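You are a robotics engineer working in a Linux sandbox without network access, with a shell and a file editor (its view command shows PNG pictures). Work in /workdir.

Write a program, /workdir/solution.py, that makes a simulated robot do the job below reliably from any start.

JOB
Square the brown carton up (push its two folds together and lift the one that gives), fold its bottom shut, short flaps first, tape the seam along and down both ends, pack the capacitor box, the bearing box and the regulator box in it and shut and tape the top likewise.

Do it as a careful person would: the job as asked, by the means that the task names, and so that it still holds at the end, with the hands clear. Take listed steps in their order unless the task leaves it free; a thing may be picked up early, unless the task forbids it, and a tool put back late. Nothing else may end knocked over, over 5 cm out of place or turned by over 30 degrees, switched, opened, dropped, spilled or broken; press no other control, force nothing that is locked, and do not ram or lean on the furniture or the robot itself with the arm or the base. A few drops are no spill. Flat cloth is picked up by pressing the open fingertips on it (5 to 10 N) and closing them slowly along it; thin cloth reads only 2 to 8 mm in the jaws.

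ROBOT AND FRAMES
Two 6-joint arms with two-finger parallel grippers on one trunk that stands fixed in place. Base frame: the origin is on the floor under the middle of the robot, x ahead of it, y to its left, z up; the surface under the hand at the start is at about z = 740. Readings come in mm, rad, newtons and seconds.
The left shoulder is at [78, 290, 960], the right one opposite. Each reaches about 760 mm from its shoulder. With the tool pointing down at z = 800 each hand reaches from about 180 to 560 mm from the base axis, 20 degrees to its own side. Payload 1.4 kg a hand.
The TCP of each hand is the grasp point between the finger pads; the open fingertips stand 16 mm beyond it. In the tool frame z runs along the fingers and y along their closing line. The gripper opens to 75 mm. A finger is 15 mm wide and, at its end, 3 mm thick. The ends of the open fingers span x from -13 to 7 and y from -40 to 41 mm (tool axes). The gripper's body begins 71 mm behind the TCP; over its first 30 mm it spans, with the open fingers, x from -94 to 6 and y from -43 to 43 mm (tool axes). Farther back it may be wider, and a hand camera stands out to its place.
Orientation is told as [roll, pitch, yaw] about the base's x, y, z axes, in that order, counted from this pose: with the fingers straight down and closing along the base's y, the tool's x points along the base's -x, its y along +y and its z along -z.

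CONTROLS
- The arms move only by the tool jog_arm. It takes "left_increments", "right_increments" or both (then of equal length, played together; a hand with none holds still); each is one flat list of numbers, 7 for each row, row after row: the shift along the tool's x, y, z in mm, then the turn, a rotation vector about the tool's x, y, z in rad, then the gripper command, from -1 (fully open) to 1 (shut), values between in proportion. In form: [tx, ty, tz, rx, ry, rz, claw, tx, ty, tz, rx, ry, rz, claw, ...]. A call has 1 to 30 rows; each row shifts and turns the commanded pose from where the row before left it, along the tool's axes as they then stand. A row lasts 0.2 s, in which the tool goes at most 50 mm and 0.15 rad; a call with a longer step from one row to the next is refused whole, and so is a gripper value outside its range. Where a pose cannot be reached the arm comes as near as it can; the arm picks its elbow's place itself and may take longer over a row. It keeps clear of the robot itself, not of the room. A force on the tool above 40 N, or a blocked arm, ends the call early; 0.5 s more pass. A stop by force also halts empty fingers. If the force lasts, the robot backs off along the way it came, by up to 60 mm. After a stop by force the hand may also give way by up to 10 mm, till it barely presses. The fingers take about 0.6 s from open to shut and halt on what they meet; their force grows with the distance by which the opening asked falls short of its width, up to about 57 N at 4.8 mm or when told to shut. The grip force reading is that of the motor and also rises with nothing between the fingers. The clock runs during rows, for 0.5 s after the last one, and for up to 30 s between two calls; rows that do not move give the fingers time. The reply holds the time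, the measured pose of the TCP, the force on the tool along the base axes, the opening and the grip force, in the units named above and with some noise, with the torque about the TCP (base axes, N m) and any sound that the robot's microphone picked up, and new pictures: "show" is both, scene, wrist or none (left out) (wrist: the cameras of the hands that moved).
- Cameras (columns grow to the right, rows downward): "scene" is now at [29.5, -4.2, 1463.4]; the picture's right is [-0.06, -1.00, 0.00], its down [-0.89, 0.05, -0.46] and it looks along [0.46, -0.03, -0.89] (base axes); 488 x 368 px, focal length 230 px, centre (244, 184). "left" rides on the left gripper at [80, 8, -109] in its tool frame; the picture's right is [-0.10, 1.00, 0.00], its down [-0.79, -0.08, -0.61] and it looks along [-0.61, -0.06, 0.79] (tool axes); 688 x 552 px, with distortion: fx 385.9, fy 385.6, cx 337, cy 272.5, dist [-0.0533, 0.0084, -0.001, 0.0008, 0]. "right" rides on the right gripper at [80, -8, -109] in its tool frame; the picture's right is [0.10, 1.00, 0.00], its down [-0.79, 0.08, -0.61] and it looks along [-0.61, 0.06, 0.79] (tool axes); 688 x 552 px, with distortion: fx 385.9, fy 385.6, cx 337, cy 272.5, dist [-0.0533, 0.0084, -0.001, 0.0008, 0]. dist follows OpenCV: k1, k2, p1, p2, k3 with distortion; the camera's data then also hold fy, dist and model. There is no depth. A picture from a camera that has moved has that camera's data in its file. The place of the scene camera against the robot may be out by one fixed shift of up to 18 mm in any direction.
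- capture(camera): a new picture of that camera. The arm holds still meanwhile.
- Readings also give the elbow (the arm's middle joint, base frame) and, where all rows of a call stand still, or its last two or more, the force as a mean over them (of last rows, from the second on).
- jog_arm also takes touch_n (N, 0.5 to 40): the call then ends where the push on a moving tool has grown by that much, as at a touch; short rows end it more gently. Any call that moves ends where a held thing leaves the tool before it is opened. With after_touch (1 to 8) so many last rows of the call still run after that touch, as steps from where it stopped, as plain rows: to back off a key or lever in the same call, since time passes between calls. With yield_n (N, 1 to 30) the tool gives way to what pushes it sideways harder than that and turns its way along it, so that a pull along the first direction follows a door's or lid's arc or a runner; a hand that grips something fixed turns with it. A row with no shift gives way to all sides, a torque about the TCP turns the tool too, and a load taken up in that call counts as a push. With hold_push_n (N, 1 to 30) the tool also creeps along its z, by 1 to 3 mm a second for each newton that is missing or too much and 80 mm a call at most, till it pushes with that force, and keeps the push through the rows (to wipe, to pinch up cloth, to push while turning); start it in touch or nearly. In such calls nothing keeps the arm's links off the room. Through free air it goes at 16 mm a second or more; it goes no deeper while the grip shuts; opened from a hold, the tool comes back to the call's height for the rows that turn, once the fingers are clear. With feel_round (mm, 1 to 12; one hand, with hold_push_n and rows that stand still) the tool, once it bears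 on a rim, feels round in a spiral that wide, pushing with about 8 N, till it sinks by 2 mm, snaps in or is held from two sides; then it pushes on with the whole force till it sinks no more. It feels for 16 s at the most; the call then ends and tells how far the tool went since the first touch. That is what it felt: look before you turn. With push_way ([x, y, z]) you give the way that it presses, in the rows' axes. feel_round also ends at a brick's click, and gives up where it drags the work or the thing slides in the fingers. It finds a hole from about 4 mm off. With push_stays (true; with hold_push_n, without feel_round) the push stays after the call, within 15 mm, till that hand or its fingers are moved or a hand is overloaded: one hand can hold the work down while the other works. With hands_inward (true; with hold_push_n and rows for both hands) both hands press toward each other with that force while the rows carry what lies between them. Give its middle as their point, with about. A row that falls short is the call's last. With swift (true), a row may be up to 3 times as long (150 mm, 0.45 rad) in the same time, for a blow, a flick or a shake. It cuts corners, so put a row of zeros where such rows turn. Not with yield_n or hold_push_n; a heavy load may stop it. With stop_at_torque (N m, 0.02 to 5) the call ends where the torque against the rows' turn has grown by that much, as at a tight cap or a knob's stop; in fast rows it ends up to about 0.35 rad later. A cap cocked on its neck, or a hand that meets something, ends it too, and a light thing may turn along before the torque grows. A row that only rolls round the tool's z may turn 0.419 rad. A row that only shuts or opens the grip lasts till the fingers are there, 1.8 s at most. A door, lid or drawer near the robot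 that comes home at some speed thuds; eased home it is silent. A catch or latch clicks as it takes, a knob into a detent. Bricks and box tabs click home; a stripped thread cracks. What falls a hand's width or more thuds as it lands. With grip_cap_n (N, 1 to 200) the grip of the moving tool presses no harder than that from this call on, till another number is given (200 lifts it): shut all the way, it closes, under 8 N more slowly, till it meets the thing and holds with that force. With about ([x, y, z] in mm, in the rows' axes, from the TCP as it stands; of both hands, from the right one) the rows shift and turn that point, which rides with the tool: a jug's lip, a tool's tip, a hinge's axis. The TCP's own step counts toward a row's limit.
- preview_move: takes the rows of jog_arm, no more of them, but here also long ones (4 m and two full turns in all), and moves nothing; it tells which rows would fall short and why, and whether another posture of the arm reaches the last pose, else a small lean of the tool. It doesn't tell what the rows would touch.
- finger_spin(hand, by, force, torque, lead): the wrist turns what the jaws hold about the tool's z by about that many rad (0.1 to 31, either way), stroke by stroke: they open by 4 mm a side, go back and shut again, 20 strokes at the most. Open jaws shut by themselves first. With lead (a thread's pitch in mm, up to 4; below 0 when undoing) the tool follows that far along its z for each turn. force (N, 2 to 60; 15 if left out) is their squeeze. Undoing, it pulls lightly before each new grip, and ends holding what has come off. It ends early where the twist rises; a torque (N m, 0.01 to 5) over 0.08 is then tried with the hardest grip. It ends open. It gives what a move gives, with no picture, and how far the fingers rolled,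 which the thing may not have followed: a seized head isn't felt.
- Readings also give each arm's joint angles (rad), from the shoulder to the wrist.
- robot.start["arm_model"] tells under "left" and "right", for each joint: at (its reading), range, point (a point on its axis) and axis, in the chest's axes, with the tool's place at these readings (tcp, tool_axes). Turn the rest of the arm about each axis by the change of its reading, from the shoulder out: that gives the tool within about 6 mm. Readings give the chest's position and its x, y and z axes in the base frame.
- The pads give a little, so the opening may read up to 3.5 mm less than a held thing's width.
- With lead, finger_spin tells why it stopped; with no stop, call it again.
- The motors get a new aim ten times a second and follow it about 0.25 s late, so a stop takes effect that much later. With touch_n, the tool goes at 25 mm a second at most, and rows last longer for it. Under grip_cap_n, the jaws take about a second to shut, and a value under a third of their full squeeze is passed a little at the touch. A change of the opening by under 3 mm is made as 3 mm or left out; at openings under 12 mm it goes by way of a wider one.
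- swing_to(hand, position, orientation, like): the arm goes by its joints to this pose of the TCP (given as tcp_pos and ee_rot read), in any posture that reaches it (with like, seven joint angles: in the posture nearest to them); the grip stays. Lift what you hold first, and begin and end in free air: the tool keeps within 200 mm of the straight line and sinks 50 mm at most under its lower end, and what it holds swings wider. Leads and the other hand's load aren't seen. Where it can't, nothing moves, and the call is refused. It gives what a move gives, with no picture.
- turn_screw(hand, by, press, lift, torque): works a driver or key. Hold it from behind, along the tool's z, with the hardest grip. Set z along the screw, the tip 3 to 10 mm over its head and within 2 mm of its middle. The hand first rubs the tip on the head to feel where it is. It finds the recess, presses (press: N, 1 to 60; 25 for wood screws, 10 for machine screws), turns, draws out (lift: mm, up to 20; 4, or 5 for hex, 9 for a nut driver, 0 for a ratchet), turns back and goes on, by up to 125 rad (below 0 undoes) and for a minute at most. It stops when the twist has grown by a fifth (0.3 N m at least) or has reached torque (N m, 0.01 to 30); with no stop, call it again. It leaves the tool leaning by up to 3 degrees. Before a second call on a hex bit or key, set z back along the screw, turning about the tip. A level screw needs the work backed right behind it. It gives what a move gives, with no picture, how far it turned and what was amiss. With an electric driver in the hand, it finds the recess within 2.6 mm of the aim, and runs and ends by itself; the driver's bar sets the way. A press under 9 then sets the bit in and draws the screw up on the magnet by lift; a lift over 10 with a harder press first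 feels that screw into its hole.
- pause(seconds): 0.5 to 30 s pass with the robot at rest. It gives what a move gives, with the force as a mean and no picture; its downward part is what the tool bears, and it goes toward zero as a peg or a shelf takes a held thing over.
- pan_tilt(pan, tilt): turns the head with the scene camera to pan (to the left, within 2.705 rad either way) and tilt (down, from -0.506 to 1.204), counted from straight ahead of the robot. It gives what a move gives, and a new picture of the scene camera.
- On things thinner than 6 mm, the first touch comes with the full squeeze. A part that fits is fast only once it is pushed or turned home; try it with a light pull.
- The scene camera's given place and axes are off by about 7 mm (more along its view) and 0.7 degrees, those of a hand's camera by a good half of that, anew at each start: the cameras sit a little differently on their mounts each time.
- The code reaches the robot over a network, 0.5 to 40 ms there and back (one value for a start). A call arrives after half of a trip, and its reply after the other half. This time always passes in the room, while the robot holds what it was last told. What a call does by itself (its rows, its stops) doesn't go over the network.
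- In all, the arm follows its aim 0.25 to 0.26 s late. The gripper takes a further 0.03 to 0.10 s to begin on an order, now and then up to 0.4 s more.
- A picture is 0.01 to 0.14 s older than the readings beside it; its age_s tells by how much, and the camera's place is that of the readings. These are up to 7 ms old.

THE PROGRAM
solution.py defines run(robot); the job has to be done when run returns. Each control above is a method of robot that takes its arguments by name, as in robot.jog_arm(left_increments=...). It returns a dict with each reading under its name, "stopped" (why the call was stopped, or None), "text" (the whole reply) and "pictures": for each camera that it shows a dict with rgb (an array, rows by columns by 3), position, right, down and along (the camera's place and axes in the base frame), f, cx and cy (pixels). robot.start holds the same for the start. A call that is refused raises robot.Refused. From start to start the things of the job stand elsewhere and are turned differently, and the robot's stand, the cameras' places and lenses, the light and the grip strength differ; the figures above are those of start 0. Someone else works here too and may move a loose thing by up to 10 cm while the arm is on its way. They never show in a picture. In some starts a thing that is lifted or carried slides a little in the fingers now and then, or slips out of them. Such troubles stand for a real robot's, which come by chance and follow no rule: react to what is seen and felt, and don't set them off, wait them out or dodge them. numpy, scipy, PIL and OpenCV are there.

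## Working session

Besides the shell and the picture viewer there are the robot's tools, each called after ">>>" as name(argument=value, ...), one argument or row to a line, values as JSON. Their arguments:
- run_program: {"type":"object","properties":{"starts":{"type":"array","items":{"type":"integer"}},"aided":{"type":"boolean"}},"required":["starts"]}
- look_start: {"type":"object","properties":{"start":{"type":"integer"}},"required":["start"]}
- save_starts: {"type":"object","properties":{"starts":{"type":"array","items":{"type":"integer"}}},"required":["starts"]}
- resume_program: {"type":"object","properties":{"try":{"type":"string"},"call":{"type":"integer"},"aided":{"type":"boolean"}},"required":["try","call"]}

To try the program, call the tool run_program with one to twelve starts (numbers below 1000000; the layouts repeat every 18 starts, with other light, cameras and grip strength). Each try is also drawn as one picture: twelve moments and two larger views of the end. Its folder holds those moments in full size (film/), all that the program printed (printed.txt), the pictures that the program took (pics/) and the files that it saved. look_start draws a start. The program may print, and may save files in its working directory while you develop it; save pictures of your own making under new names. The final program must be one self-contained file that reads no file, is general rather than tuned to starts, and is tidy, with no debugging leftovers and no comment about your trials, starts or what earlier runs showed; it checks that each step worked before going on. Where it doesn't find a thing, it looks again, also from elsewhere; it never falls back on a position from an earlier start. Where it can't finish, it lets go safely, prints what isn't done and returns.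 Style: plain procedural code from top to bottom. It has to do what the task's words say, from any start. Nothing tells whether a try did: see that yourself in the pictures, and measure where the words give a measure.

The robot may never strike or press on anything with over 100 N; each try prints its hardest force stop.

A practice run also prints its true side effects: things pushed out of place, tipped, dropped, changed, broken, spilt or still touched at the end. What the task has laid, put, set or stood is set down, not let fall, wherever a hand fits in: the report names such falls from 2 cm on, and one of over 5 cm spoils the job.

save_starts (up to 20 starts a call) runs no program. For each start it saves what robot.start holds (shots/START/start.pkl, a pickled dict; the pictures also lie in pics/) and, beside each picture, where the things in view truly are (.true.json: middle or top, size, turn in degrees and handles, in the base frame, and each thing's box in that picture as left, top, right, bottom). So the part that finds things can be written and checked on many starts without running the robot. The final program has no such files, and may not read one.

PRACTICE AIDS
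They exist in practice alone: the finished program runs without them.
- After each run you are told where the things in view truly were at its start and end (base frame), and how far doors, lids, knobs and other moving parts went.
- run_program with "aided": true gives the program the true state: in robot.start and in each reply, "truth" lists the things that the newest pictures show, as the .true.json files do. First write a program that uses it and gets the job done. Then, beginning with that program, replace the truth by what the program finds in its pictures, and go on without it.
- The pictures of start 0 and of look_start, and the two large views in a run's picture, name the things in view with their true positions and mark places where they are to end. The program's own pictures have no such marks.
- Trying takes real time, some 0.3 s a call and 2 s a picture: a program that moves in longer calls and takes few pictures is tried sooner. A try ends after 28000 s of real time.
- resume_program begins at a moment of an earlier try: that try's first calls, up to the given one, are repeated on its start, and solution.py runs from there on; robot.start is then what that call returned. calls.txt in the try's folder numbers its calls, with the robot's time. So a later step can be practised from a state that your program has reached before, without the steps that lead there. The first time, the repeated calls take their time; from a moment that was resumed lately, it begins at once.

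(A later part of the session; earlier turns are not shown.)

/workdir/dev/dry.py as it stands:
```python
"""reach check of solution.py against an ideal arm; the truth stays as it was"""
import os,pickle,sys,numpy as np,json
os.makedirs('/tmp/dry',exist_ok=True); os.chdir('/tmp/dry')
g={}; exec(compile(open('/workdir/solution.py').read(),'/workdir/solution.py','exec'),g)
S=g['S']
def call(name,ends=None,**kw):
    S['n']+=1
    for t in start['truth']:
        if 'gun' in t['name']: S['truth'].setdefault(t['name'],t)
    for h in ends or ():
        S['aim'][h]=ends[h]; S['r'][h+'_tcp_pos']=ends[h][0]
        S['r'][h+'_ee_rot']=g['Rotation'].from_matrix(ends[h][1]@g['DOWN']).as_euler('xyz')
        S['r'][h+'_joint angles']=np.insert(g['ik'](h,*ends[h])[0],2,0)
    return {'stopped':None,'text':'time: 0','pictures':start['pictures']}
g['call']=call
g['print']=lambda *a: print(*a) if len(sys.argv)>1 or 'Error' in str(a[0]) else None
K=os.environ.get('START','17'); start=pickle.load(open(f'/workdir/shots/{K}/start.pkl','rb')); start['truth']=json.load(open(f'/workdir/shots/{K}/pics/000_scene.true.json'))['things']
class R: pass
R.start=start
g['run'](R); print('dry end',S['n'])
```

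>>> resume_program(
  try="101_start84",
  call=502,
  aided=true,
)

```text
start 84: the program ran to its end; ended at 836 s after 76 calls; force stops 0; side effects: pk gun is still touched; picture: runs/106_start84/film.png
truly, at the start (base frame, mm): brown carton middle [437.0, -228.0, 742.0], turned -83.0 degrees; capacitor box middle [405.0, -35.0, 758.0], turned -55.0 degrees; brown carton inside top [393.0, -233.0, 818.0], turned -83.0 degrees; bearing box middle [550.0, -30.0, 754.0], turned -40.0 degrees; regulator box middle [605.0, 68.0, 762.0], turned -153.0 degrees; brown carton front bottom flap middle [349.0, -239.0, 742.0], turned to 0.0 degrees (shut 90.0, open 0.0); brown carton left bottom flap middle [349.0, -203.0, 748.0], turned to 0.0 degrees (shut 90.0, open 0.0); brown carton back bottom flap middle [367.0, -387.0, 751.0], turned to 0.0 degrees (shut 90.0, open 0.0); brown carton left wall middle [433.0, -193.0, 748.0], turned to 2.0 degrees (shut 90.0, open 0.0); brown carton back wall middle [455.0, -377.0, 751.0], turned to 178.0 degrees (shut 90.0, open 0.0); brown carton left top flap middle [517.0, -183.0, 748.0], turned to 0.0 degrees (shut 90.0, open 0.0); brown carton front top flap middle [525.0, -217.0, 742.0], turned to 0.0 degrees (shut 90.0, open 0.0); brown carton back top flap middle [543.0, -366.0, 751.0], turned to 0.0 degrees (shut 90.0, open 0.0)
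truly, at the end (base frame, mm): brown carton middle [470.0, -233.0, 792.0], turned -58.0 degrees; red tape gun middle [461.0, -530.0, 946.0], turned 43.0 degrees; brown carton right top flap middle [445.0, -340.0, 836.0], turned to 94.6 degrees (shut 90.0, open 0.0); brown carton back top flap middle [376.0, -300.0, 843.0], turned to 90.4 degrees (shut 90.0, open 0.0); brown carton front top flap middle [437.0, -254.0, 843.0], turned to 90.3 degrees (shut 90.0, open 0.0); brown carton back wall middle [344.0, -321.0, 792.0], turned to 92.6 degrees (shut 90.0, open 0.0); brown carton left top flap middle [368.0, -214.0, 838.0], turned to 91.2 degrees (shut 90.0, open 0.0); brown carton left wall middle [346.0, -183.0, 792.0], turned to 87.4 degrees (shut 90.0, open 0.0)
truly, parts that move: brown carton front bottom flap turns from 90 (shut) to 0 (open) degrees: 0 at the start, -11.6 to 90.4 on the way, 90 at the end; brown carton left bottom flap turns from 90 (shut) to 0 (open) degrees: 0 at the start, 0 to 168.5 on the way, 89.7 at the end; brown carton back bottom flap turns from 90 (shut) to 0 (open) degrees: 0 at the start, -6.9 to 90.4 on the way, 90 at the end; brown carton left wall turns from 90 (shut) to 0 (open) degrees: 2 at the start, 2 to 132.4 on the way, 87.4 at the end; brown carton back wall turns from 90 (shut) to 0 (open) degrees: 178 at the start, 47.6 to 178 on the way, 92.6 at the end; brown carton left top flap turns from 90 (shut) to 0 (open) degrees: 0 at the start, -0.7 to 172 on the way, 91.2 at the end; brown carton front top flap turns from 90 (shut) to 0 (open) degrees: 0 at the start, -6.7 to 90.4 on the way, 90.3 at the end; brown carton back top flap turns from 90 (shut) to 0 (open) degrees: 0 at the start, -7.5 to 90.4 on the way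, 90.4 at the end
```

```bash
cd /workdir; ./l 106 | grep -v " roll \[" | cut -c1-170 | head -50
```

```text
#### 106_start84
 502 == fold the near long flap of the top t=729 real=0 | w=87 tf=46 tl=91 tr=95 [414 -194 792] yaw -83 cap [1 -29 -53] -4/3 reg [0 -24 7] -2/3
 509 rolled [-2.2 -2 -1.3] | w=88 tb=81 tf=47 tl=91 tr=95 [397 -267 793] yaw -55 cap [-1 -29 -56] 1/3 reg [-3 -25 6] -2/3 bea [1 -35 53] -1/0
 513 == tape the top t=754 real=30 | w=88 tb=41 tf=47 tl=91 tr=95 [395 -269 792] yaw -56
 517 shade 0.37779757 | w=88 tb=41 tf=42 tl=91 tr=95 [395 -269 792] yaw -56
 517 offset carton left [-2 8 -3] [1 4 1] 0.9 [395 -269]
 523 pressed [-12.9 -1.2 -4.1] | w=88 tb=90 tf=90 tl=91 tr=95 [394 -269 792] yaw -55
 525 shade 0.0 | w=88 tb=90 tf=90 tl=91 tr=95 [394 -269 792] yaw -55
 525 shade 0.0 | w=88 tb=90 tf=90 tl=91 tr=95 [394 -269 792] yaw -55
 527 sighted 0.48 | w=88 tb=90 tf=90 tl=91 tr=95 [394 -269 792] yaw -55 roller [153 20 9] lean -8 true [148 17 17]
 ## 532 ['heard: snap, rip']
 553 sighted roller [-68 9] [-78 4] | w=87 tb=90 tf=90 tl=91 tr=95 [394 -269 792] yaw -56 roller [-72 7 17] lean 53 true [-70 7 12]
 ## 569 ['heard: snap, rip']
 ## 570 ['heard: snap']
 578 tape [34 31 30 33 29 32 29 31 30 31 33 26 25] [407 -277]
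 578 == lay the tape gun down after the top t=835 real=135 | w=87 tb=90 tf=90 tl=91 tr=95 [407 -277 792] yaw -57
```

```bash
cd /workdir/src; grep -n "offset_in\|tape_shown" dry.py devwrap.py | cut -c1-220
```

```text
dry.py:27:def tape_shown(): return 1
```

```bash
cd /workdir/src; sed -i 's/^def tape_shown(): return 1/def tape_shown(): return 1\ndef shade_around(v,m,r): return r>30/' dry.py; ./mk | tail -3
```

```text
lay the tape gun down after the top/upr {'guncarton': (34, 496, 'right')}
slide the carton back after the top/upr {'reach': (5, 504, 'right[-0.2  1.   1.   1.5  1.  -0.9]')}
dry end 512 calls 897 s 
```

>>> run_program(
  starts=[91,92,93,94,95,96,97,98,99,101],
  aided=true,
)

```text
start 91: the program ran to its end; ended at 863 s after 597 calls; force stops 0; side effects: none; picture: runs/107_start91/film.png
truly, at the start (base frame, mm): brown carton middle [445.0, -152.0, 742.0], turned -88.0 degrees; capacitor box middle [353.0, 257.0, 758.0], turned 151.0 degrees; brown carton inside top [401.0, -153.0, 818.0], turned -88.0 degrees; bearing box middle [486.0, 185.0, 754.0], turned -122.0 degrees; regulator box middle [378.0, 42.0, 762.0], turned 155.0 degrees; brown carton front bottom flap middle [356.0, -155.0, 742.0], turned to 0.0 degrees (shut 90.0, open 0.0); brown carton left bottom flap middle [359.0, -119.0, 748.0], turned to 0.0 degrees (shut 90.0, open 0.0); brown carton back bottom flap middle [361.0, -304.0, 751.0], turned to 0.0 degrees (shut 90.0, open 0.0); brown carton left wall middle [444.0, -116.0, 748.0], turned to 2.0 degrees (shut 90.0, open 0.0); brown carton back wall middle [450.0, -301.0, 751.0], turned to 178.0 degrees (shut 90.0, open 0.0); brown carton front top flap middle [534.0, -149.0, 742.0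], turned to 0.0 degrees (shut 90.0, open 0.0); brown carton left top flap middle [529.0, -114.0, 748.0], turned to 0.0 degrees (shut 90.0, open 0.0); brown carton back top flap middle [539.0, -298.0, 751.0], turned to 0.0 degrees (shut 90.0, open 0.0); red tape gun middle [467.0, -522.0, 769.0], turned 9.0 degrees
truly, at the end (base frame, mm): brown carton middle [520.0, -76.0, 792.0], turned -89.0 degrees; red tape gun middle [472.0, -524.0, 769.0], turned 11.0 degrees; brown carton left wall middle [441.0, 34.0, 792.0], turned to 89.2 degrees (shut 90.0, open 0.0); brown carton right wall middle [444.0, -190.0, 792.0], turned to 89.2 degrees (shut 90.0, open 0.0)
truly, parts that move: brown carton front bottom flap turns from 90 (shut) to 0 (open) degrees: 0 at the start, -8 to 90.4 on the way, 90 at the end; brown carton left bottom flap turns from 90 (shut) to 0 (open) degrees: 0 at the start, 0 to 165.8 on the way, 89.7 at the end; brown carton back bottom flap turns from 90 (shut) to 0 (open) degrees: 0 at the start, -5.6 to 90.4 on the way, 90.1 at the end; brown carton left wall turns from 90 (shut) to 0 (open) degrees: 2 at the start, 2 to 135 on the way, 89.2 at the end; brown carton back wall turns from 90 (shut) to 0 (open) degrees: 178 at the start, 45 to 178 on the way, 90.8 at the end; brown carton front top flap turns from 90 (shut) to 0 (open) degrees: 0 at the start, -4.8 to 90.5 on the way, 90.5 at the end; brown carton left top flap turns from 90 (shut) to 0 (open) degrees: 0 at the start, 0 to 160 on the way, 92.3 at the end; brown carton back top flap turns from 90 (shut) to 0 (open) degrees: 0 at the start, -6.3 to 90.6 on the way, 90.5 at the end

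start 92: the program ran to its end; ended at 813 s after 552 calls; force stops 0; side effects: none; picture: runs/107_start92/film.png
truly, at the start (base frame, mm): brown carton middle [472.0, -201.0, 742.0], turned -88.0 degrees; capacitor box middle [511.0, -22.0, 758.0], turned 82.0 degrees; brown carton inside top [428.0, -202.0, 818.0], turned -88.0 degrees; bearing box middle [266.0, 55.0, 754.0], turned 83.0 degrees; regulator box middle [365.0, -45.0, 762.0], turned -175.0 degrees; brown carton front bottom flap middle [384.0, -203.0, 742.0], turned to 0.0 degrees (shut 90.0, open 0.0); brown carton back bottom flap middle [388.0, -353.0, 751.0], turned to 0.0 degrees (shut 90.0, open 0.0); brown carton left bottom flap middle [387.0, -168.0, 748.0], turned to 0.0 degrees (shut 90.0, open 0.0); brown carton back wall middle [476.0, -351.0, 751.0], turned to 178.0 degrees (shut 90.0, open 0.0); brown carton left wall middle [471.0, -166.0, 748.0], turned to 2.0 degrees (shut 90.0, open 0.0); brown carton left top flap middle [556.0, -163.0, 748.0], turned to 0.0 degrees (shut 90.0, open 0.0); brown carton front top flap middle [561.0, -198.0, 742.0], turned to 0.0 degrees (shut 90.0, open 0.0); brown carton back top flap middle [565.0, -348.0, 751.0], turned to 0.0 degrees (shut 90.0, open 0.0); red tape gun middle [415.0, -621.0, 769.0], turned 24.0 degrees
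truly, at the end (base frame, mm): brown carton middle [510.0, -78.0, 792.0], turned -91.0 degrees; red tape gun middle [406.0, -608.0, 769.0], turned 29.0 degrees; brown carton left wall middle [435.0, 32.0, 792.0], turned to 88.2 degrees (shut 90.0, open 0.0)
truly, parts that move: brown carton front bottom flap turns from 90 (shut) to 0 (open) degrees: 0 at the start, -8.4 to 90.3 on the way, 90 at the end; brown carton back bottom flap turns from 90 (shut) to 0 (open) degrees: 0 at the start, -5.6 to 90.3 on the way, 90.1 at the end; brown carton left bottom flap turns from 90 (shut) to 0 (open) degrees: 0 at the start, 0 to 172 on the way, 89.7 at the end; brown carton back wall turns from 90 (shut) to 0 (open) degrees: 178 at the start, 45 to 178 on the way, 91.8 at the end; brown carton left wall turns from 90 (shut) to 0 (open) degrees: 2 at the start, 2 to 135 on the way, 88.2 at the end; brown carton left top flap turns from 90 (shut) to 0 (open) degrees: 0 at the start, -1.3 to 166.9 on the way, 90 at the end; brown carton front top flap turns from 90 (shut) to 0 (open) degrees: 0 at the start, -4.6 to 90.3 on the way, 90.3 at the end; brown carton back top flap turns from 90 (shut) to 0 (open) degrees: 0 at the start, -9.1 to 90.3 on the way, 90.3 at the end

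start 93: the program ran to its end; ended at 843 s after 583 calls; force stops 0; side effects: none; picture: runs/107_start93/film.png
truly, at the start (base frame, mm): capacitor box middle [516.0, -5.0, 758.0], turned 11.0 degrees; brown carton inside top [482.0, -195.0, 818.0], turned -103.0 degrees; bearing box middle [303.0, -87.0, 754.0], turned 14.0 degrees; regulator box middle [454.0, 195.0, 762.0], turned -26.0 degrees; brown carton back bottom flap middle [405.0, -331.0, 751.0], turned to 0.0 degrees (shut 90.0, open 0.0); brown carton front bottom flap middle [439.0, -185.0, 742.0], turned to 0.0 degrees (shut 90.0, open 0.0); brown carton left bottom flap middle [451.0, -152.0, 748.0], turned to 0.0 degrees (shut 90.0, open 0.0); brown carton back wall middle [491.0, -351.0, 751.0], turned to 178.0 degrees (shut 90.0, open 0.0); brown carton left wall middle [533.0, -171.0, 748.0], turned to 2.0 degrees (shut 90.0, open 0.0); brown carton back top flap middle [578.0, -372.0, 751.0], turned to 0.0 degrees (shut 90.0, open 0.0); brown carton front top flap middle [612.0, -226.0, 742.0], turned to 0.0 degrees (shut 90.0, open 0.0); brown carton left top flap middle [616.0, -191.0, 748.0], turned to 0.0 degrees (shut 90.0, open 0.0); red tape gun middle [472.0, -609.0, 769.0], turned -7.0 degrees
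truly, at the end (base frame, mm): brown carton middle [513.0, -73.0, 792.0], turned -90.0 degrees; red tape gun middle [475.0, -618.0, 769.0], turned -7.0 degrees; brown carton left wall middle [436.0, 36.0, 792.0], turned to 87.4 degrees (shut 90.0, open 0.0); brown carton left top flap middle [438.0, -2.0, 839.0], turned to 90.2 degrees (shut 90.0, open 0.0)
truly, parts that move: brown carton back bottom flap turns from 90 (shut) to 0 (open) degrees: 0 at the start, -5.2 to 90.3 on the way, 90.1 at the end; brown carton front bottom flap turns from 90 (shut) to 0 (open) degrees: 0 at the start, -7.5 to 90.3 on the way, 90 at the end; brown carton left bottom flap turns from 90 (shut) to 0 (open) degrees: 0 at the start, 0 to 171.4 on the way, 89.7 at the end; brown carton back wall turns from 90 (shut) to 0 (open) degrees: 178 at the start, 45 to 178 on the way, 92.6 at the end; brown carton left wall turns from 90 (shut) to 0 (open) degrees: 2 at the start, 2 to 135 on the way, 87.4 at the end; brown carton back top flap turns from 90 (shut) to 0 (open) degrees: 0 at the start, -4.9 to 90.4 on the way, 90.3 at the end; brown carton front top flap turns from 90 (shut) to 0 (open) degrees: 0 at the start, -5.5 to 90.4 on the way, 90.3 at the end; brown carton left top flap turns from 90 (shut) to 0 (open) degrees: 0 at the start, -0.4 to 167 on the way, 90.2 at the end

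start 94: the program ran to its end; ended at 881 s after 616 calls; force stops 0; side effects: none; picture: runs/107_start94/film.png
truly, at the start (base frame, mm): brown carton middle [440.0, -175.0, 742.0], turned -90.0 degrees; capacitor box middle [302.0, -25.0, 758.0], turned -4.0 degrees; brown carton inside top [395.0, -175.0, 818.0], turned -90.0 degrees; bearing box middle [430.0, 42.0, 754.0], turned 141.0 degrees; regulator box middle [361.0, 126.0, 762.0], turned -96.0 degrees; brown carton back bottom flap middle [351.0, -325.0, 751.0], turned to 0.0 degrees (shut 90.0, open 0.0); brown carton back wall middle [440.0, -325.0, 751.0], turned to 178.0 degrees (shut 90.0, open 0.0); brown carton front bottom flap middle [351.0, -175.0, 742.0], turned to 0.0 degrees (shut 90.0, open 0.0); brown carton left bottom flap middle [355.0, -140.0, 748.0], turned to 0.0 degrees (shut 90.0, open 0.0); brown carton left wall middle [440.0, -140.0, 748.0], turned to 2.0 degrees (shut 90.0, open 0.0); brown carton back top flap middle [529.0, -325.0, 751.0], turned to 0.0 degrees (shut 90.0, open 0.0); brown carton front top flap middle [529.0, -175.0, 742.0], turned to 0.0 degrees (shut 90.0, open 0.0); brown carton left top flap middle [525.0, -140.0, 748.0], turned to 0.0 degrees (shut 90.0, open 0.0); red tape gun middle [454.0, -616.0, 769.0], turned 10.0 degrees
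truly, at the end (base frame, mm): brown carton middle [508.0, -62.0, 792.0], turned -89.0 degrees; red tape gun middle [456.0, -614.0, 769.0], turned 13.0 degrees; brown carton left wall middle [430.0, 45.0, 792.0], turned to 87.4 degrees (shut 90.0, open 0.0); brown carton left top flap middle [432.0, 7.0, 836.0], turned to 95.3 degrees (shut 90.0, open 0.0)
truly, parts that move: brown carton back bottom flap turns from 90 (shut) to 0 (open) degrees: 0 at the start, -5.2 to 90.4 on the way, 90.2 at the end; brown carton back wall turns from 90 (shut) to 0 (open) degrees: 178 at the start, 45 to 178 on the way, 92.6 at the end; brown carton front bottom flap turns from 90 (shut) to 0 (open) degrees: 0 at the start, -5.1 to 90.5 on the way, 90.2 at the end; brown carton left bottom flap turns from 90 (shut) to 0 (open) degrees: 0 at the start, 0 to 172 on the way, 89.9 at the end; brown carton left wall turns from 90 (shut) to 0 (open) degrees: 2 at the start, 2 to 135 on the way, 87.4 at the end; brown carton back top flap turns from 90 (shut) to 0 (open) degrees: 0 at the start, -5.3 to 90.4 on the way, 90.4 at the end; brown carton front top flap turns from 90 (shut) to 0 (open) degrees: 0 at the start, -5.7 to 90.5 on the way, 90.4 at the end; brown carton left top flap turns from 90 (shut) to 0 (open) degrees: 0 at the start, -1.5 to 172 on the way, 95.3 at the end

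start 95: the program ran to its end; ended at 1011 s after 717 calls; force stops 0; side effects: none; picture: runs/107_start95/film.png
truly, at the start (base frame, mm): brown carton middle [459.0, -12.0, 742.0], turned -102.0 degrees; capacitor box middle [323.0, 314.0, 758.0], turned -18.0 degrees; brown carton inside top [415.0, -3.0, 818.0], turned -102.0 degrees; bearing box middle [310.0, 151.0, 754.0], turned 96.0 degrees; regulator box middle [514.0, 247.0, 762.0], turned 131.0 degrees; brown carton back bottom flap middle [342.0, -141.0, 751.0], turned to 0.0 degrees (shut 90.0, open 0.0); brown carton front bottom flap middle [372.0, 5.0, 742.0], turned to 0.0 degrees (shut 90.0, open 0.0); brown carton left bottom flap middle [383.0, 39.0, 748.0], turned to 0.0 degrees (shut 90.0, open 0.0); brown carton back wall middle [429.0, -159.0, 751.0], turned to 178.0 degrees (shut 90.0, open 0.0); brown carton left wall middle [466.0, 22.0, 748.0], turned to 2.0 degrees (shut 90.0, open 0.0); brown carton back top flap middle [516.0, -177.0, 751.0], turned to 0.0 degrees (shut 90.0, open 0.0); brown carton front top flap middle [546.0, -30.0, 742.0], turned to 0.0 degrees (shut 90.0, open 0.0); brown carton left top flap middle [549.0, 5.0, 748.0], turned to 0.0 degrees (shut 90.0, open 0.0)
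truly, at the end (base frame, mm): brown carton middle [512.0, -61.0, 792.0], turned -86.0 degrees; red tape gun middle [522.0, -471.0, 769.0], turned 9.0 degrees; brown carton left wall middle [428.0, 42.0, 792.0], turned to 87.4 degrees (shut 90.0, open 0.0); brown carton left top flap middle [432.0, 4.0, 838.0], turned to 91.0 degrees (shut 90.0, open 0.0)
truly, parts that move: brown carton back bottom flap turns from 90 (shut) to 0 (open) degrees: 0 at the start, -6.1 to 90.5 on the way, 90 at the end; brown carton front bottom flap turns from 90 (shut) to 0 (open) degrees: 0 at the start, -3.2 to 90.4 on the way, 89.9 at the end; brown carton left bottom flap turns from 90 (shut) to 0 (open) degrees: 0 at the start, 0 to 172 on the way, 89.7 at the end; brown carton back wall turns from 90 (shut) to 0 (open) degrees: 178 at the start, 45 to 178 on the way, 92.6 at the end; brown carton left wall turns from 90 (shut) to 0 (open) degrees: 2 at the start, 2 to 135 on the way, 87.4 at the end; brown carton back top flap turns from 90 (shut) to 0 (open) degrees: 0 at the start, -7.9 to 90.2 on the way, 90.2 at the end; brown carton front top flap turns from 90 (shut) to 0 (open) degrees: 0 at the start, -6.7 to 90.4 on the way, 90.3 at the end; brown carton left top flap turns from 90 (shut) to 0 (open) degrees: 0 at the start, -1.5 to 172 on the way, 91 at the end

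start 96: the program ran to its end; ended at 1173 s after 988 calls; force stops 0; side effects: none; picture: runs/107_start96/film.png
truly, at the start (base frame, mm): brown carton middle [375.0, -150.0, 742.0], turned -81.0 degrees; capacitor box middle [348.0, 160.0, 758.0], turned -73.0 degrees; brown carton inside top [331.0, -157.0, 818.0], turned -81.0 degrees; bearing box middle [414.0, 45.0, 754.0], turned 22.0 degrees; regulator box middle [502.0, 148.0, 762.0], turned 177.0 degrees; brown carton left bottom flap middle [285.0, -129.0, 748.0], turned to 0.0 degrees (shut 90.0, open 0.0); brown carton front bottom flap middle [287.0, -164.0, 742.0], turned to 0.0 degrees (shut 90.0, open 0.0); brown carton left wall middle [369.0, -115.0, 748.0], turned to 2.0 degrees (shut 90.0, open 0.0); brown carton left top flap middle [453.0, -101.0, 748.0], turned to 0.0 degrees (shut 90.0, open 0.0); brown carton back bottom flap middle [311.0, -312.0, 751.0], turned to 0.0 degrees (shut 90.0, open 0.0); brown carton front top flap middle [463.0, -135.0, 742.0], turned to 0.0 degrees (shut 90.0, open 0.0); brown carton back wall middle [399.0, -298.0, 751.0], turned to 178.0 degrees (shut 90.0, open 0.0); brown carton back top flap middle [487.0, -283.0, 751.0], turned to 0.0 degrees (shut 90.0, open 0.0); carton leaflet middle [707.0, -111.0, 873.0], turned -91.0 degrees
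truly, at the end (base frame, mm): brown carton middle [307.0, -20.0, 866.0], turned -91.0 degrees; capacitor box middle [313.0, 281.0, 758.0], turned -5.0 degrees; brown carton inside top [384.0, -22.0, 911.0], turned -91.0 degrees; bearing box middle [411.0, 323.0, 754.0], turned -5.0 degrees; regulator box middle [313.0, 390.0, 762.0], turned 175.0 degrees; brown carton left bottom flap middle [387.0, 90.0, 951.0], turned to -0.0 degrees (shut 90.0, open 0.0); brown carton left wall middle [387.0, 90.0, 866.0], turned to 89.8 degrees (shut 90.0, open 0.0); brown carton left top flap middle [387.0, 89.0, 781.0], turned to 1.4 degrees (shut 90.0, open 0.0); brown carton front bottom flap middle [307.0, -20.0, 955.0], turned to -0.2 degrees (shut 90.0, open 0.0); red tape gun middle [537.0, -582.0, 769.0], turned 17.0 degrees; brown carton right bottom flap middle [381.0, -128.0, 951.0], turned to 8.1 degrees (shut 90.0, open 0.0); brown carton back bottom flap middle [460.0, -24.0, 955.0], turned to 0.8 degrees (shut 90.0, open 0.0); brown carton right wall middle [381.0, -134.0, 866.0], turned to 89.8 degrees (shut 90.0, open 0.0)
truly, parts that move: brown carton left bottom flap turns from 90 (shut) to 0 (open) degrees: 0 at the start, 0 to 0 on the way, -0 at the end; brown carton front bottom flap turns from 90 (shut) to 0 (open) degrees: 0 at the start, -13.5 to 2.5 on the way, -0.2 at the end; brown carton left wall turns from 90 (shut) to 0 (open) degrees: 2 at the start, 2 to 135 on the way, 89.8 at the end; brown carton left top flap turns from 90 (shut) to 0 (open) degrees: 0 at the start, 0 to 3.9 on the way, 1.4 at the end; brown carton back bottom flap turns from 90 (shut) to 0 (open) degrees: 0 at the start, -5.9 to 5 on the way, 0.8 at the end; brown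 carton front top flap turns from 90 (shut) to 0 (open) degrees: 0 at the start, -0.5 to 18 on the way, 7.6 at the end; brown carton back wall turns from 90 (shut) to 0 (open) degrees: 178 at the start, 45 to 178 on the way, 90.2 at the end; brown carton back top flap turns from 90 (shut) to 0 (open) degrees: 0 at the start, -1.1 to 1.4 on the way, 0.4 at the end

start 97: the program ran to its end; ended at 718 s after 502 calls; force stops 0; side effects: pk gun is still touched; picture: runs/107_start97/film.png
truly, at the start (base frame, mm): capacitor box middle [398.0, 137.0, 758.0], turned -139.0 degrees; brown carton inside top [296.0, -208.0, 818.0], turned -99.0 degrees; bearing box middle [274.0, 27.0, 754.0], turned -77.0 degrees; regulator box middle [506.0, 126.0, 762.0], turned 81.0 degrees; brown carton back wall middle [316.0, -363.0, 751.0], turned to 178.0 degrees (shut 90.0, open 0.0); brown carton back top flap middle [404.0, -377.0, 751.0], turned to 0.0 degrees (shut 90.0, open 0.0); brown carton back bottom flap middle [228.0, -348.0, 751.0], turned to 0.0 degrees (shut 90.0, open 0.0); brown carton front top flap middle [428.0, -229.0, 742.0], turned to 0.0 degrees (shut 90.0, open 0.0); brown carton left wall middle [346.0, -180.0, 748.0], turned to 2.0 degrees (shut 90.0, open 0.0); brown carton left top flap middle [430.0, -194.0, 748.0], turned to 0.0 degrees (shut 90.0, open 0.0); brown carton front bottom flap middle [253.0, -200.0, 742.0], turned to 0.0 degrees (shut 90.0, open 0.0); brown carton left bottom flap middle [262.0, -166.0, 748.0], turned to 0.0 degrees (shut 90.0, open 0.0); red tape gun middle [354.0, -616.0, 769.0], turned 10.0 degrees; carton leaflet middle [719.0, -250.0, 873.0], turned -90.0 degrees
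truly, at the end (base frame, mm): brown carton middle [361.0, -308.0, 866.0], turned -51.0 degrees; capacitor box middle [275.0, 284.0, 758.0], turned -179.0 degrees; brown carton inside top [420.0, -259.0, 911.0], turned -51.0 degrees; bearing box middle [437.0, 280.0, 754.0], turned 1.0 degrees; regulator box middle [358.0, 347.0, 762.0], turned 180.0 degrees; red tape gun middle [473.0, -529.0, 937.0], turned 22.0 degrees; brown carton right wall middle [494.0, -348.0, 866.0], turned to 87.5 degrees (shut 90.0, open 0.0); brown carton right bottom flap middle [471.0, -318.0, 909.0], turned to 96.4 degrees (shut 90.0, open 0.0); brown carton front bottom flap middle [391.0, -284.0, 917.0], turned to 90.3 degrees (shut 90.0, open 0.0); brown carton back bottom flap middle [454.0, -240.0, 917.0], turned to 90.5 degrees (shut 90.0, open 0.0); brown carton front top flap middle [361.0, -308.0, 778.0], turned to 0.5 degrees (shut 90.0, open 0.0); brown carton back wall middle [484.0, -215.0, 866.0], turned to 92.5 degrees (shut 90.0, open 0.0); brown carton left bottom flap middle [375.0, -206.0, 912.0], turned to 91.5 degrees (shut 90.0, open 0.0); brown carton left wall middle [352.0, -175.0, 866.0], turned to 87.5 degrees (shut 90.0, open 0.0); carton leaflet middle [719.0, -250.0, 873.0], turned -90.0 degrees; brown carton left top flap middle [352.0, -176.0, 782.0], turned to 1.1 degrees (shut 90.0, open 0.0)
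truly, parts that move: brown carton back wall turns from 90 (shut) to 0 (open) degrees: 178 at the start, 45.5 to 178 on the way, 92.5 at the end; brown carton back top flap turns from 90 (shut) to 0 (open) degrees: 0 at the start, 0 to 6.2 on the way, 0.6 at the end; brown carton back bottom flap turns from 90 (shut) to 0 (open) degrees: 0 at the start, -5.7 to 90.5 on the way, 90.5 at the end; brown carton front top flap turns from 90 (shut) to 0 (open) degrees: 0 at the start, -1.5 to 1.7 on the way, 0.5 at the end; brown carton left wall turns from 90 (shut) to 0 (open) degrees: 2 at the start, 2 to 134.5 on the way, 87.5 at the end; brown carton left top flap turns from 90 (shut) to 0 (open) degrees: 0 at the start, 0 to 1.3 on the way, 1.1 at the end; brown carton front bottom flap turns from 90 (shut) to 0 (open) degrees: 0 at the start, -4.8 to 90.4 on the way, 90.3 at the end; brown carton left bottom flap turns from 90 (shut) to 0 (open) degrees: 0 at the start, 0 to 171.9 on the way, 91.5 at the end

start 98: the program ran to its end; ended at 422 s after 277 calls; force stops 0; side effects: none; picture: runs/107_start98/film.png
truly, at the start (base frame, mm): brown carton middle [539.0, -193.0, 742.0], turned -103.0 degrees; capacitor box middle [351.0, -29.0, 758.0], turned 142.0 degrees; brown carton inside top [496.0, -183.0, 818.0], turned -103.0 degrees; bearing box middle [372.0, 69.0, 754.0], turned 58.0 degrees; regulator box middle [543.0, 102.0, 762.0], turned -100.0 degrees; brown carton back bottom flap middle [418.0, -319.0, 751.0], turned to 0.0 degrees (shut 90.0, open 0.0); brown carton right bottom flap middle [414.0, -354.0, 744.0], turned to -0.0 degrees (shut 90.0, open 0.0); brown carton front bottom flap middle [453.0, -173.0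, 742.0], turned to 0.0 degrees (shut 90.0, open 0.0); brown carton left bottom flap middle [464.0, -140.0, 748.0], turned to 0.0 degrees (shut 90.0, open 0.0); brown carton back wall middle [505.0, -339.0, 751.0], turned to 178.0 degrees (shut 90.0, open 0.0); brown carton left wall middle [547.0, -159.0, 748.0], turned to 2.0 degrees (shut 90.0, open 0.0); brown carton back top flap middle [591.0, -360.0, 751.0], turned to 0.0 degrees (shut 90.0, open 0.0); brown carton front top flap middle [626.0, -214.0, 742.0], turned to 0.0 degrees (shut 90.0, open 0.0); brown carton left top flap middle [630.0, -179.0, 748.0], turned to 0.0 degrees (shut 90.0, open 0.0)
truly, at the end (base frame, mm): brown carton middle [325.0, -312.0, 866.0], turned -57.0 degrees; capacitor box middle [505.0, 296.0, 758.0], turned 179.0 degrees; brown carton inside top [390.0, -270.0, 911.0], turned -57.0 degrees; bearing box middle [431.0, 280.0, 754.0], turned 178.0 degrees; regulator box middle [319.0, 280.0, 762.0], turned 179.0 degrees; red tape gun middle [674.0, -555.0, 769.0], turned 117.0 degrees
truly, parts that move: brown carton back bottom flap turns from 90 (shut) to 0 (open) degrees: 0 at the start, -2.9 to 90.1 on the way, 90.1 at the end; brown carton right bottom flap turns from 90 (shut) to 0 (open) degrees: -0 at the start, -0.6 to 149.8 on the way, 90 at the end; brown carton front bottom flap turns from 90 (shut) to 0 (open) degrees: 0 at the start, -9.7 to 90.3 on the way, 90.3 at the end; brown carton left bottom flap turns from 90 (shut) to 0 (open) degrees: 0 at the start, 0 to 167.7 on the way, 90 at the end; brown carton back wall turns from 90 (shut) to 0 (open) degrees: 178 at the start, 45 to 178 on the way, 92.6 at the end; brown carton left wall turns from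 90 (shut) to 0 (open) degrees: 2 at the start, 2 to 135 on the way, 87.4 at the end; brown carton back top flap turns from 90 (shut) to 0 (open) degrees: 0 at the start, -0.1 to 2.3 on the way, 0.6 at the end; brown carton front top flap turns from 90 (shut) to 0 (open) degrees: 0 at the start, -1.5 to 4.8 on the way, -0.3 at the end

start 99: the program ran to its end; ended at 848 s after 571 calls; force stops 0; side effects: none; picture: runs/107_start99/film.png
truly, at the start (base frame, mm): brown carton middle [476.0, -199.0, 742.0], turned -76.0 degrees; capacitor box middle [268.0, -6.0, 758.0], turned -163.0 degrees; brown carton inside top [433.0, -210.0, 818.0], turned -76.0 degrees; bearing box middle [277.0, -84.0, 754.0], turned -130.0 degrees; regulator box middle [531.0, 12.0, 762.0], turned -88.0 degrees; brown carton left bottom flap middle [385.0, -186.0, 748.0], turned to 0.0 degrees (shut 90.0, open 0.0); brown carton front bottom flap middle [390.0, -221.0, 742.0], turned to 0.0 degrees (shut 90.0, open 0.0); brown carton left wall middle [467.0, -165.0, 748.0], turned to 2.0 degrees (shut 90.0, open 0.0); brown carton back bottom flap middle [428.0, -366.0, 751.0], turned to 0.0 degrees (shut 90.0, open 0.0); brown carton back wall middle [514.0, -344.0, 751.0], turned to 178.0 degrees (shut 90.0, open 0.0); brown carton left top flap middle [550.0, -144.0, 748.0], turned to 0.0 degrees (shut 90.0, open 0.0); brown carton front top flap middle [562.0, -177.0, 742.0], turned to 0.0 degrees (shut 90.0, open 0.0); brown carton back top flap middle [600.0, -322.0, 751.0], turned to 0.0 degrees (shut 90.0, open 0.0); carton leaflet middle [740.0, -175.0, 873.0], turned -82.0 degrees
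truly, at the end (base frame, mm): brown carton middle [509.0, -68.0, 792.0], turned -89.0 degrees; red tape gun middle [366.0, -669.0, 769.0], turned 15.0 degrees; brown carton left wall middle [430.0, 40.0, 792.0], turned to 88.4 degrees (shut 90.0, open 0.0); brown carton left top flap middle [432.0, 2.0, 834.0], turned to 97.6 degrees (shut 90.0, open 0.0)
truly, parts that move: brown carton left bottom flap turns from 90 (shut) to 0 (open) degrees: 0 at the start, 0 to 172 on the way, 91.2 at the end; brown carton front bottom flap turns from 90 (shut) to 0 (open) degrees: 0 at the start, -6.4 to 90.4 on the way, 90 at the end; brown carton left wall turns from 90 (shut) to 0 (open) degrees: 2 at the start, 2 to 135 on the way, 88.4 at the end; brown carton back bottom flap turns from 90 (shut) to 0 (open) degrees: 0 at the start, -4.7 to 90.4 on the way, 90 at the end; brown carton back wall turns from 90 (shut) to 0 (open) degrees: 178 at the start, 45 to 178 on the way, 91.6 at the end; brown carton left top flap turns from 90 (shut) to 0 (open) degrees: 0 at the start, -1.5 to 172 on the way, 97.6 at the end; brown carton front top flap turns from 90 (shut) to 0 (open) degrees: 0 at the start, -5.5 to 90.6 on the way, 90.6 at the end; brown carton back top flap turns from 90 (shut) to 0 (open) degrees: 0 at the start, -7.9 to 90.5 on the way, 90.4 at the end

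start 101: the program ran to its end; ended at 1114 s after 730 calls; force stops 0; side effects: spares front top is still touched; pk gun is still touched; spares back top is still touched; picture: runs/107_start101/film.png
truly, at the start (base frame, mm): brown carton middle [340.0, -143.0, 742.0], turned -88.0 degrees; capacitor box middle [232.0, 101.0, 758.0], turned -39.0 degrees; brown carton inside top [296.0, -145.0, 818.0], turned -88.0 degrees; bearing box middle [504.0, 117.0, 754.0], turned 130.0 degrees; regulator box middle [437.0, 233.0, 762.0], turned -48.0 degrees; brown carton left bottom flap middle [254.0, -112.0, 748.0], turned to 0.0 degrees (shut 90.0, open 0.0); brown carton front bottom flap middle [251.0, -147.0, 742.0], turned to 0.0 degrees (shut 90.0, open 0.0); brown carton left wall middle [339.0, -108.0, 748.0], turned to 2.0 degrees (shut 90.0, open 0.0); brown carton back bottom flap middle [258.0, -297.0, 751.0], turned to 0.0 degrees (shut 90.0, open 0.0); brown carton back wall middle [346.0, -293.0, 751.0], turned to 178.0 degrees (shut 90.0, open 0.0); brown carton left top flap middle [423.0, -105.0, 748.0], turned to 0.0 degrees (shut 90.0, open 0.0); brown carton front top flap middle [429.0, -140.0, 742.0], turned to 0.0 degrees (shut 90.0, open 0.0); brown carton back top flap middle [435.0, -289.0, 751.0], turned to 0.0 degrees (shut 90.0, open 0.0); red tape gun middle [367.0, -548.0, 769.0], turned 3.0 degrees
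truly, at the end (base frame, mm): brown carton middle [454.0, -208.0, 792.0], turned -54.0 degrees; brown carton left top flap middle [352.0, -196.0, 835.0], turned to 95.5 degrees (shut 90.0, open 0.0); brown carton front top flap middle [423.0, -231.0, 843.0], turned to 90.4 degrees (shut 90.0, open 0.0); red tape gun middle [465.0, -537.0, 929.0], turned 40.0 degrees; brown carton left wall middle [328.0, -167.0, 792.0], turned to 87.4 degrees (shut 90.0, open 0.0); brown carton back top flap middle [355.0, -290.0, 872.0], turned to 40.6 degrees (shut 90.0, open 0.0); brown carton back wall middle [335.0, -305.0, 792.0], turned to 92.6 degrees (shut 90.0, open 0.0); brown carton right top flap middle [437.0, -317.0, 838.0], turned to 91.2 degrees (shut 90.0, open 0.0); brown carton right wall middle [461.0, -346.0, 792.0], turned to 87.4 degrees (shut 90.0, open 0.0); carton leaflet middle [710.0, -177.0, 873.0], turned -77.0 degrees
truly, parts that move: brown carton left bottom flap turns from 90 (shut) to 0 (open) degrees: 0 at the start, 0 to 172 on the way, 90 at the end; brown carton front bottom flap turns from 90 (shut) to 0 (open) degrees: 0 at the start, -5.8 to 90.4 on the way, 90 at the end; brown carton left wall turns from 90 (shut) to 0 (open) degrees: 2 at the start, 2 to 135 on the way, 87.4 at the end; brown carton back bottom flap turns from 90 (shut) to 0 (open) degrees: 0 at the start, -6.4 to 90.3 on the way, 90.1 at the end; brown carton back wall turns from 90 (shut) to 0 (open) degrees: 178 at the start, 45 to 178 on the way, 92.6 at the end; brown carton left top flap turns from 90 (shut) to 0 (open) degrees: 0 at the start, 0 to 172 on the way, 95.5 at the end; brown carton front top flap turns from 90 (shut) to 0 (open) degrees: 0 at the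 start, -6.1 to 90.5 on the way, 90.4 at the end; brown carton back top flap turns from 90 (shut) to 0 (open) degrees: 0 at the start, -5.4 to 80.4 on the way, 40.6 at the end
```

```bash
cd /workdir; ./s 107 | grep -v "snap, rip'\]\| tape \[\|== put\|leant\| v .* box" | cut -c1-200
```

```text
#### 107_start101
 233 !! the long flaps did not shut | w=87 bb=54 bf=42 bl=95 br=89 [396 -264 870] yaw -52 tilt [-0 -87 -3]
 246 !! the carton was moved | w=88 bb=47 bf=46 bl=95 br=89 [409 -291 866] yaw -51
 545 !! what was held slipped out of the fingers | w=87 tl=96 [369 -22 792] yaw -94
 563 !! what was held slipped out of the fingers | w=87 tl=96 [369 -22 792] yaw -94
 648 !! the long flaps did not shut | w=87 tb=38 tf=90 tl=96 tr=91 [405 -256 792] yaw -57
 668 !! the long flaps did not shut | w=87 tb=45 tf=90 tl=96 tr=91 [393 -260 792] yaw -51
 688 !! the long flaps did not shut | w=87 tb=38 tf=90 tl=96 tr=91 [381 -269 792] yaw -44
 730 !! the long flaps did not shut | w=87 tb=41 tf=90 tl=96 tr=91 [395 -257 792] yaw -53
require:321 < press_flaps:1376 < tape_seam:1513 < attempt:1667 RuntimeError('the long flaps did not shut')
 730 failed | w=87 tb=41 tf=90 tl=96 tr=91 [395 -257 792] yaw -53
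#### 107_start91
 597 == end t=863 real=901 | w=89 [443 -78 792] yaw -89
#### 107_start92
 v gun 13 f415 [4 21 0 1] [0 0 1] [415.0, -621.0, 769.0] 24.0 0
 v gun 134 f415 [6 20 0 0] [0 0 1] [415.0, -621.0, 769.0] 24.0 0
 v gun 238 f415 [5 18 0 1] [0 0 1] [371.0, -547.0, 769.0] 35.0 0
 v gun 434 f415 [5 18 0 -0] [0 0 1] [371.0, -547.0, 769.0] 35.0 0
 ## 520 ['heard: snap, rip, snap, rip, snap']
 v gun 535 f415 [6 18 0 0] [0 0 1] [369.0, -548.0, 769.0] 34.0 0
 v gun 543 f415 [4 19 0 1] [0 0 1] [369.0, -548.0, 769.0] 34.0 0
 v gun 552 f415 [5 20 0 2] [0 0 1] [406.0, -608.0, 769.0] 29.0 0
 552 == end t=813 real=815 | w=88 [433 -80 792] yaw -91
#### 107_start93
 583 == end t=843 real=890 | w=87 tl=90 [436 -76 792] yaw -90
#### 107_start94
 ## 168 ["right hand out of reach, approached as far as the arm can: row 1 (row 1: the arm can't take that pose from this posture; short by 0.0 mm and 0.052 rad)"]
 310 !! the capacitor box is not between the fingers | w=87 [365 -14 792] yaw -81
 616 == end t=881 real=880 | w=87 tl=95 [431 -67 792] yaw -89
#### 107_start95
 717 == end t=1011 real=1160 | w=87 tl=91 [435 -69 792] yaw -86
#### 107_start96
 301 !! a short flap does not stay folded | w=90 br=8 [379 -24 866] yaw -92
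 532 !! a short flap does not stay folded | w=90 br=8 [385 -21 866] yaw -92
 760 !! a short flap does not stay folded | w=90 br=9 [384 -22 866] yaw -91
 988 !! a short flap does not stay folded | w=90 br=8 [384 -22 866] yaw -91
require:321 < fold_short_flaps:1085 < attempt:1667 RuntimeError('a short flap does not stay folded')
 988 failed | w=90 br=8 [384 -22 866] yaw -91
#### 107_start97
 263 !! the tape does not run from end to end | w=88 bb=90 bf=90 bl=91 [421 -259 866] yaw -53
 334 !! the tape does not run from end to end | w=88 bb=90 bf=90 bl=92 [434 -264 866] yaw -50
 428 !! the tape does not run from end to end | w=88 bb=90 bf=90 bl=92 [412 -259 867] yaw -53
 502 !! the tape does not run from end to end | w=88 bb=90 bf=90 bl=92 [423 -262 866] yaw -51
require:321 < tape_seam:1523 < attempt:1667 RuntimeError('the tape does not run from end to end')
 502 failed | w=88 bb=90 bf=90 bl=92 [423 -262 866] yaw -51
#### 107_start98
 230 !! what was held slipped out of the fingers | w=87 bb=90 bf=90 bl=90 [391 -273 866] yaw -57
 251 !! the tape gun's handle was missed
 264 !! the right hand cannot reach [740 -628 787]
 277 !! the right hand cannot reach [734 -623 786]
require:321 < within_ranges:152 < cut_into_rows:222 < move:243 < lead_gun:1158 < shift_gun:1179 < bring_gun:1219 < take_gun:1271 < tape_seam:1512 < attempt:1667 RuntimeError('the right hand 
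 277 failed
#### 107_start99
 ## 539 ['heard: snap, rip, snap, rip, snap']
 571 == end t=848 real=848 | w=88 tl=98 [432 -72 792] yaw -89
```

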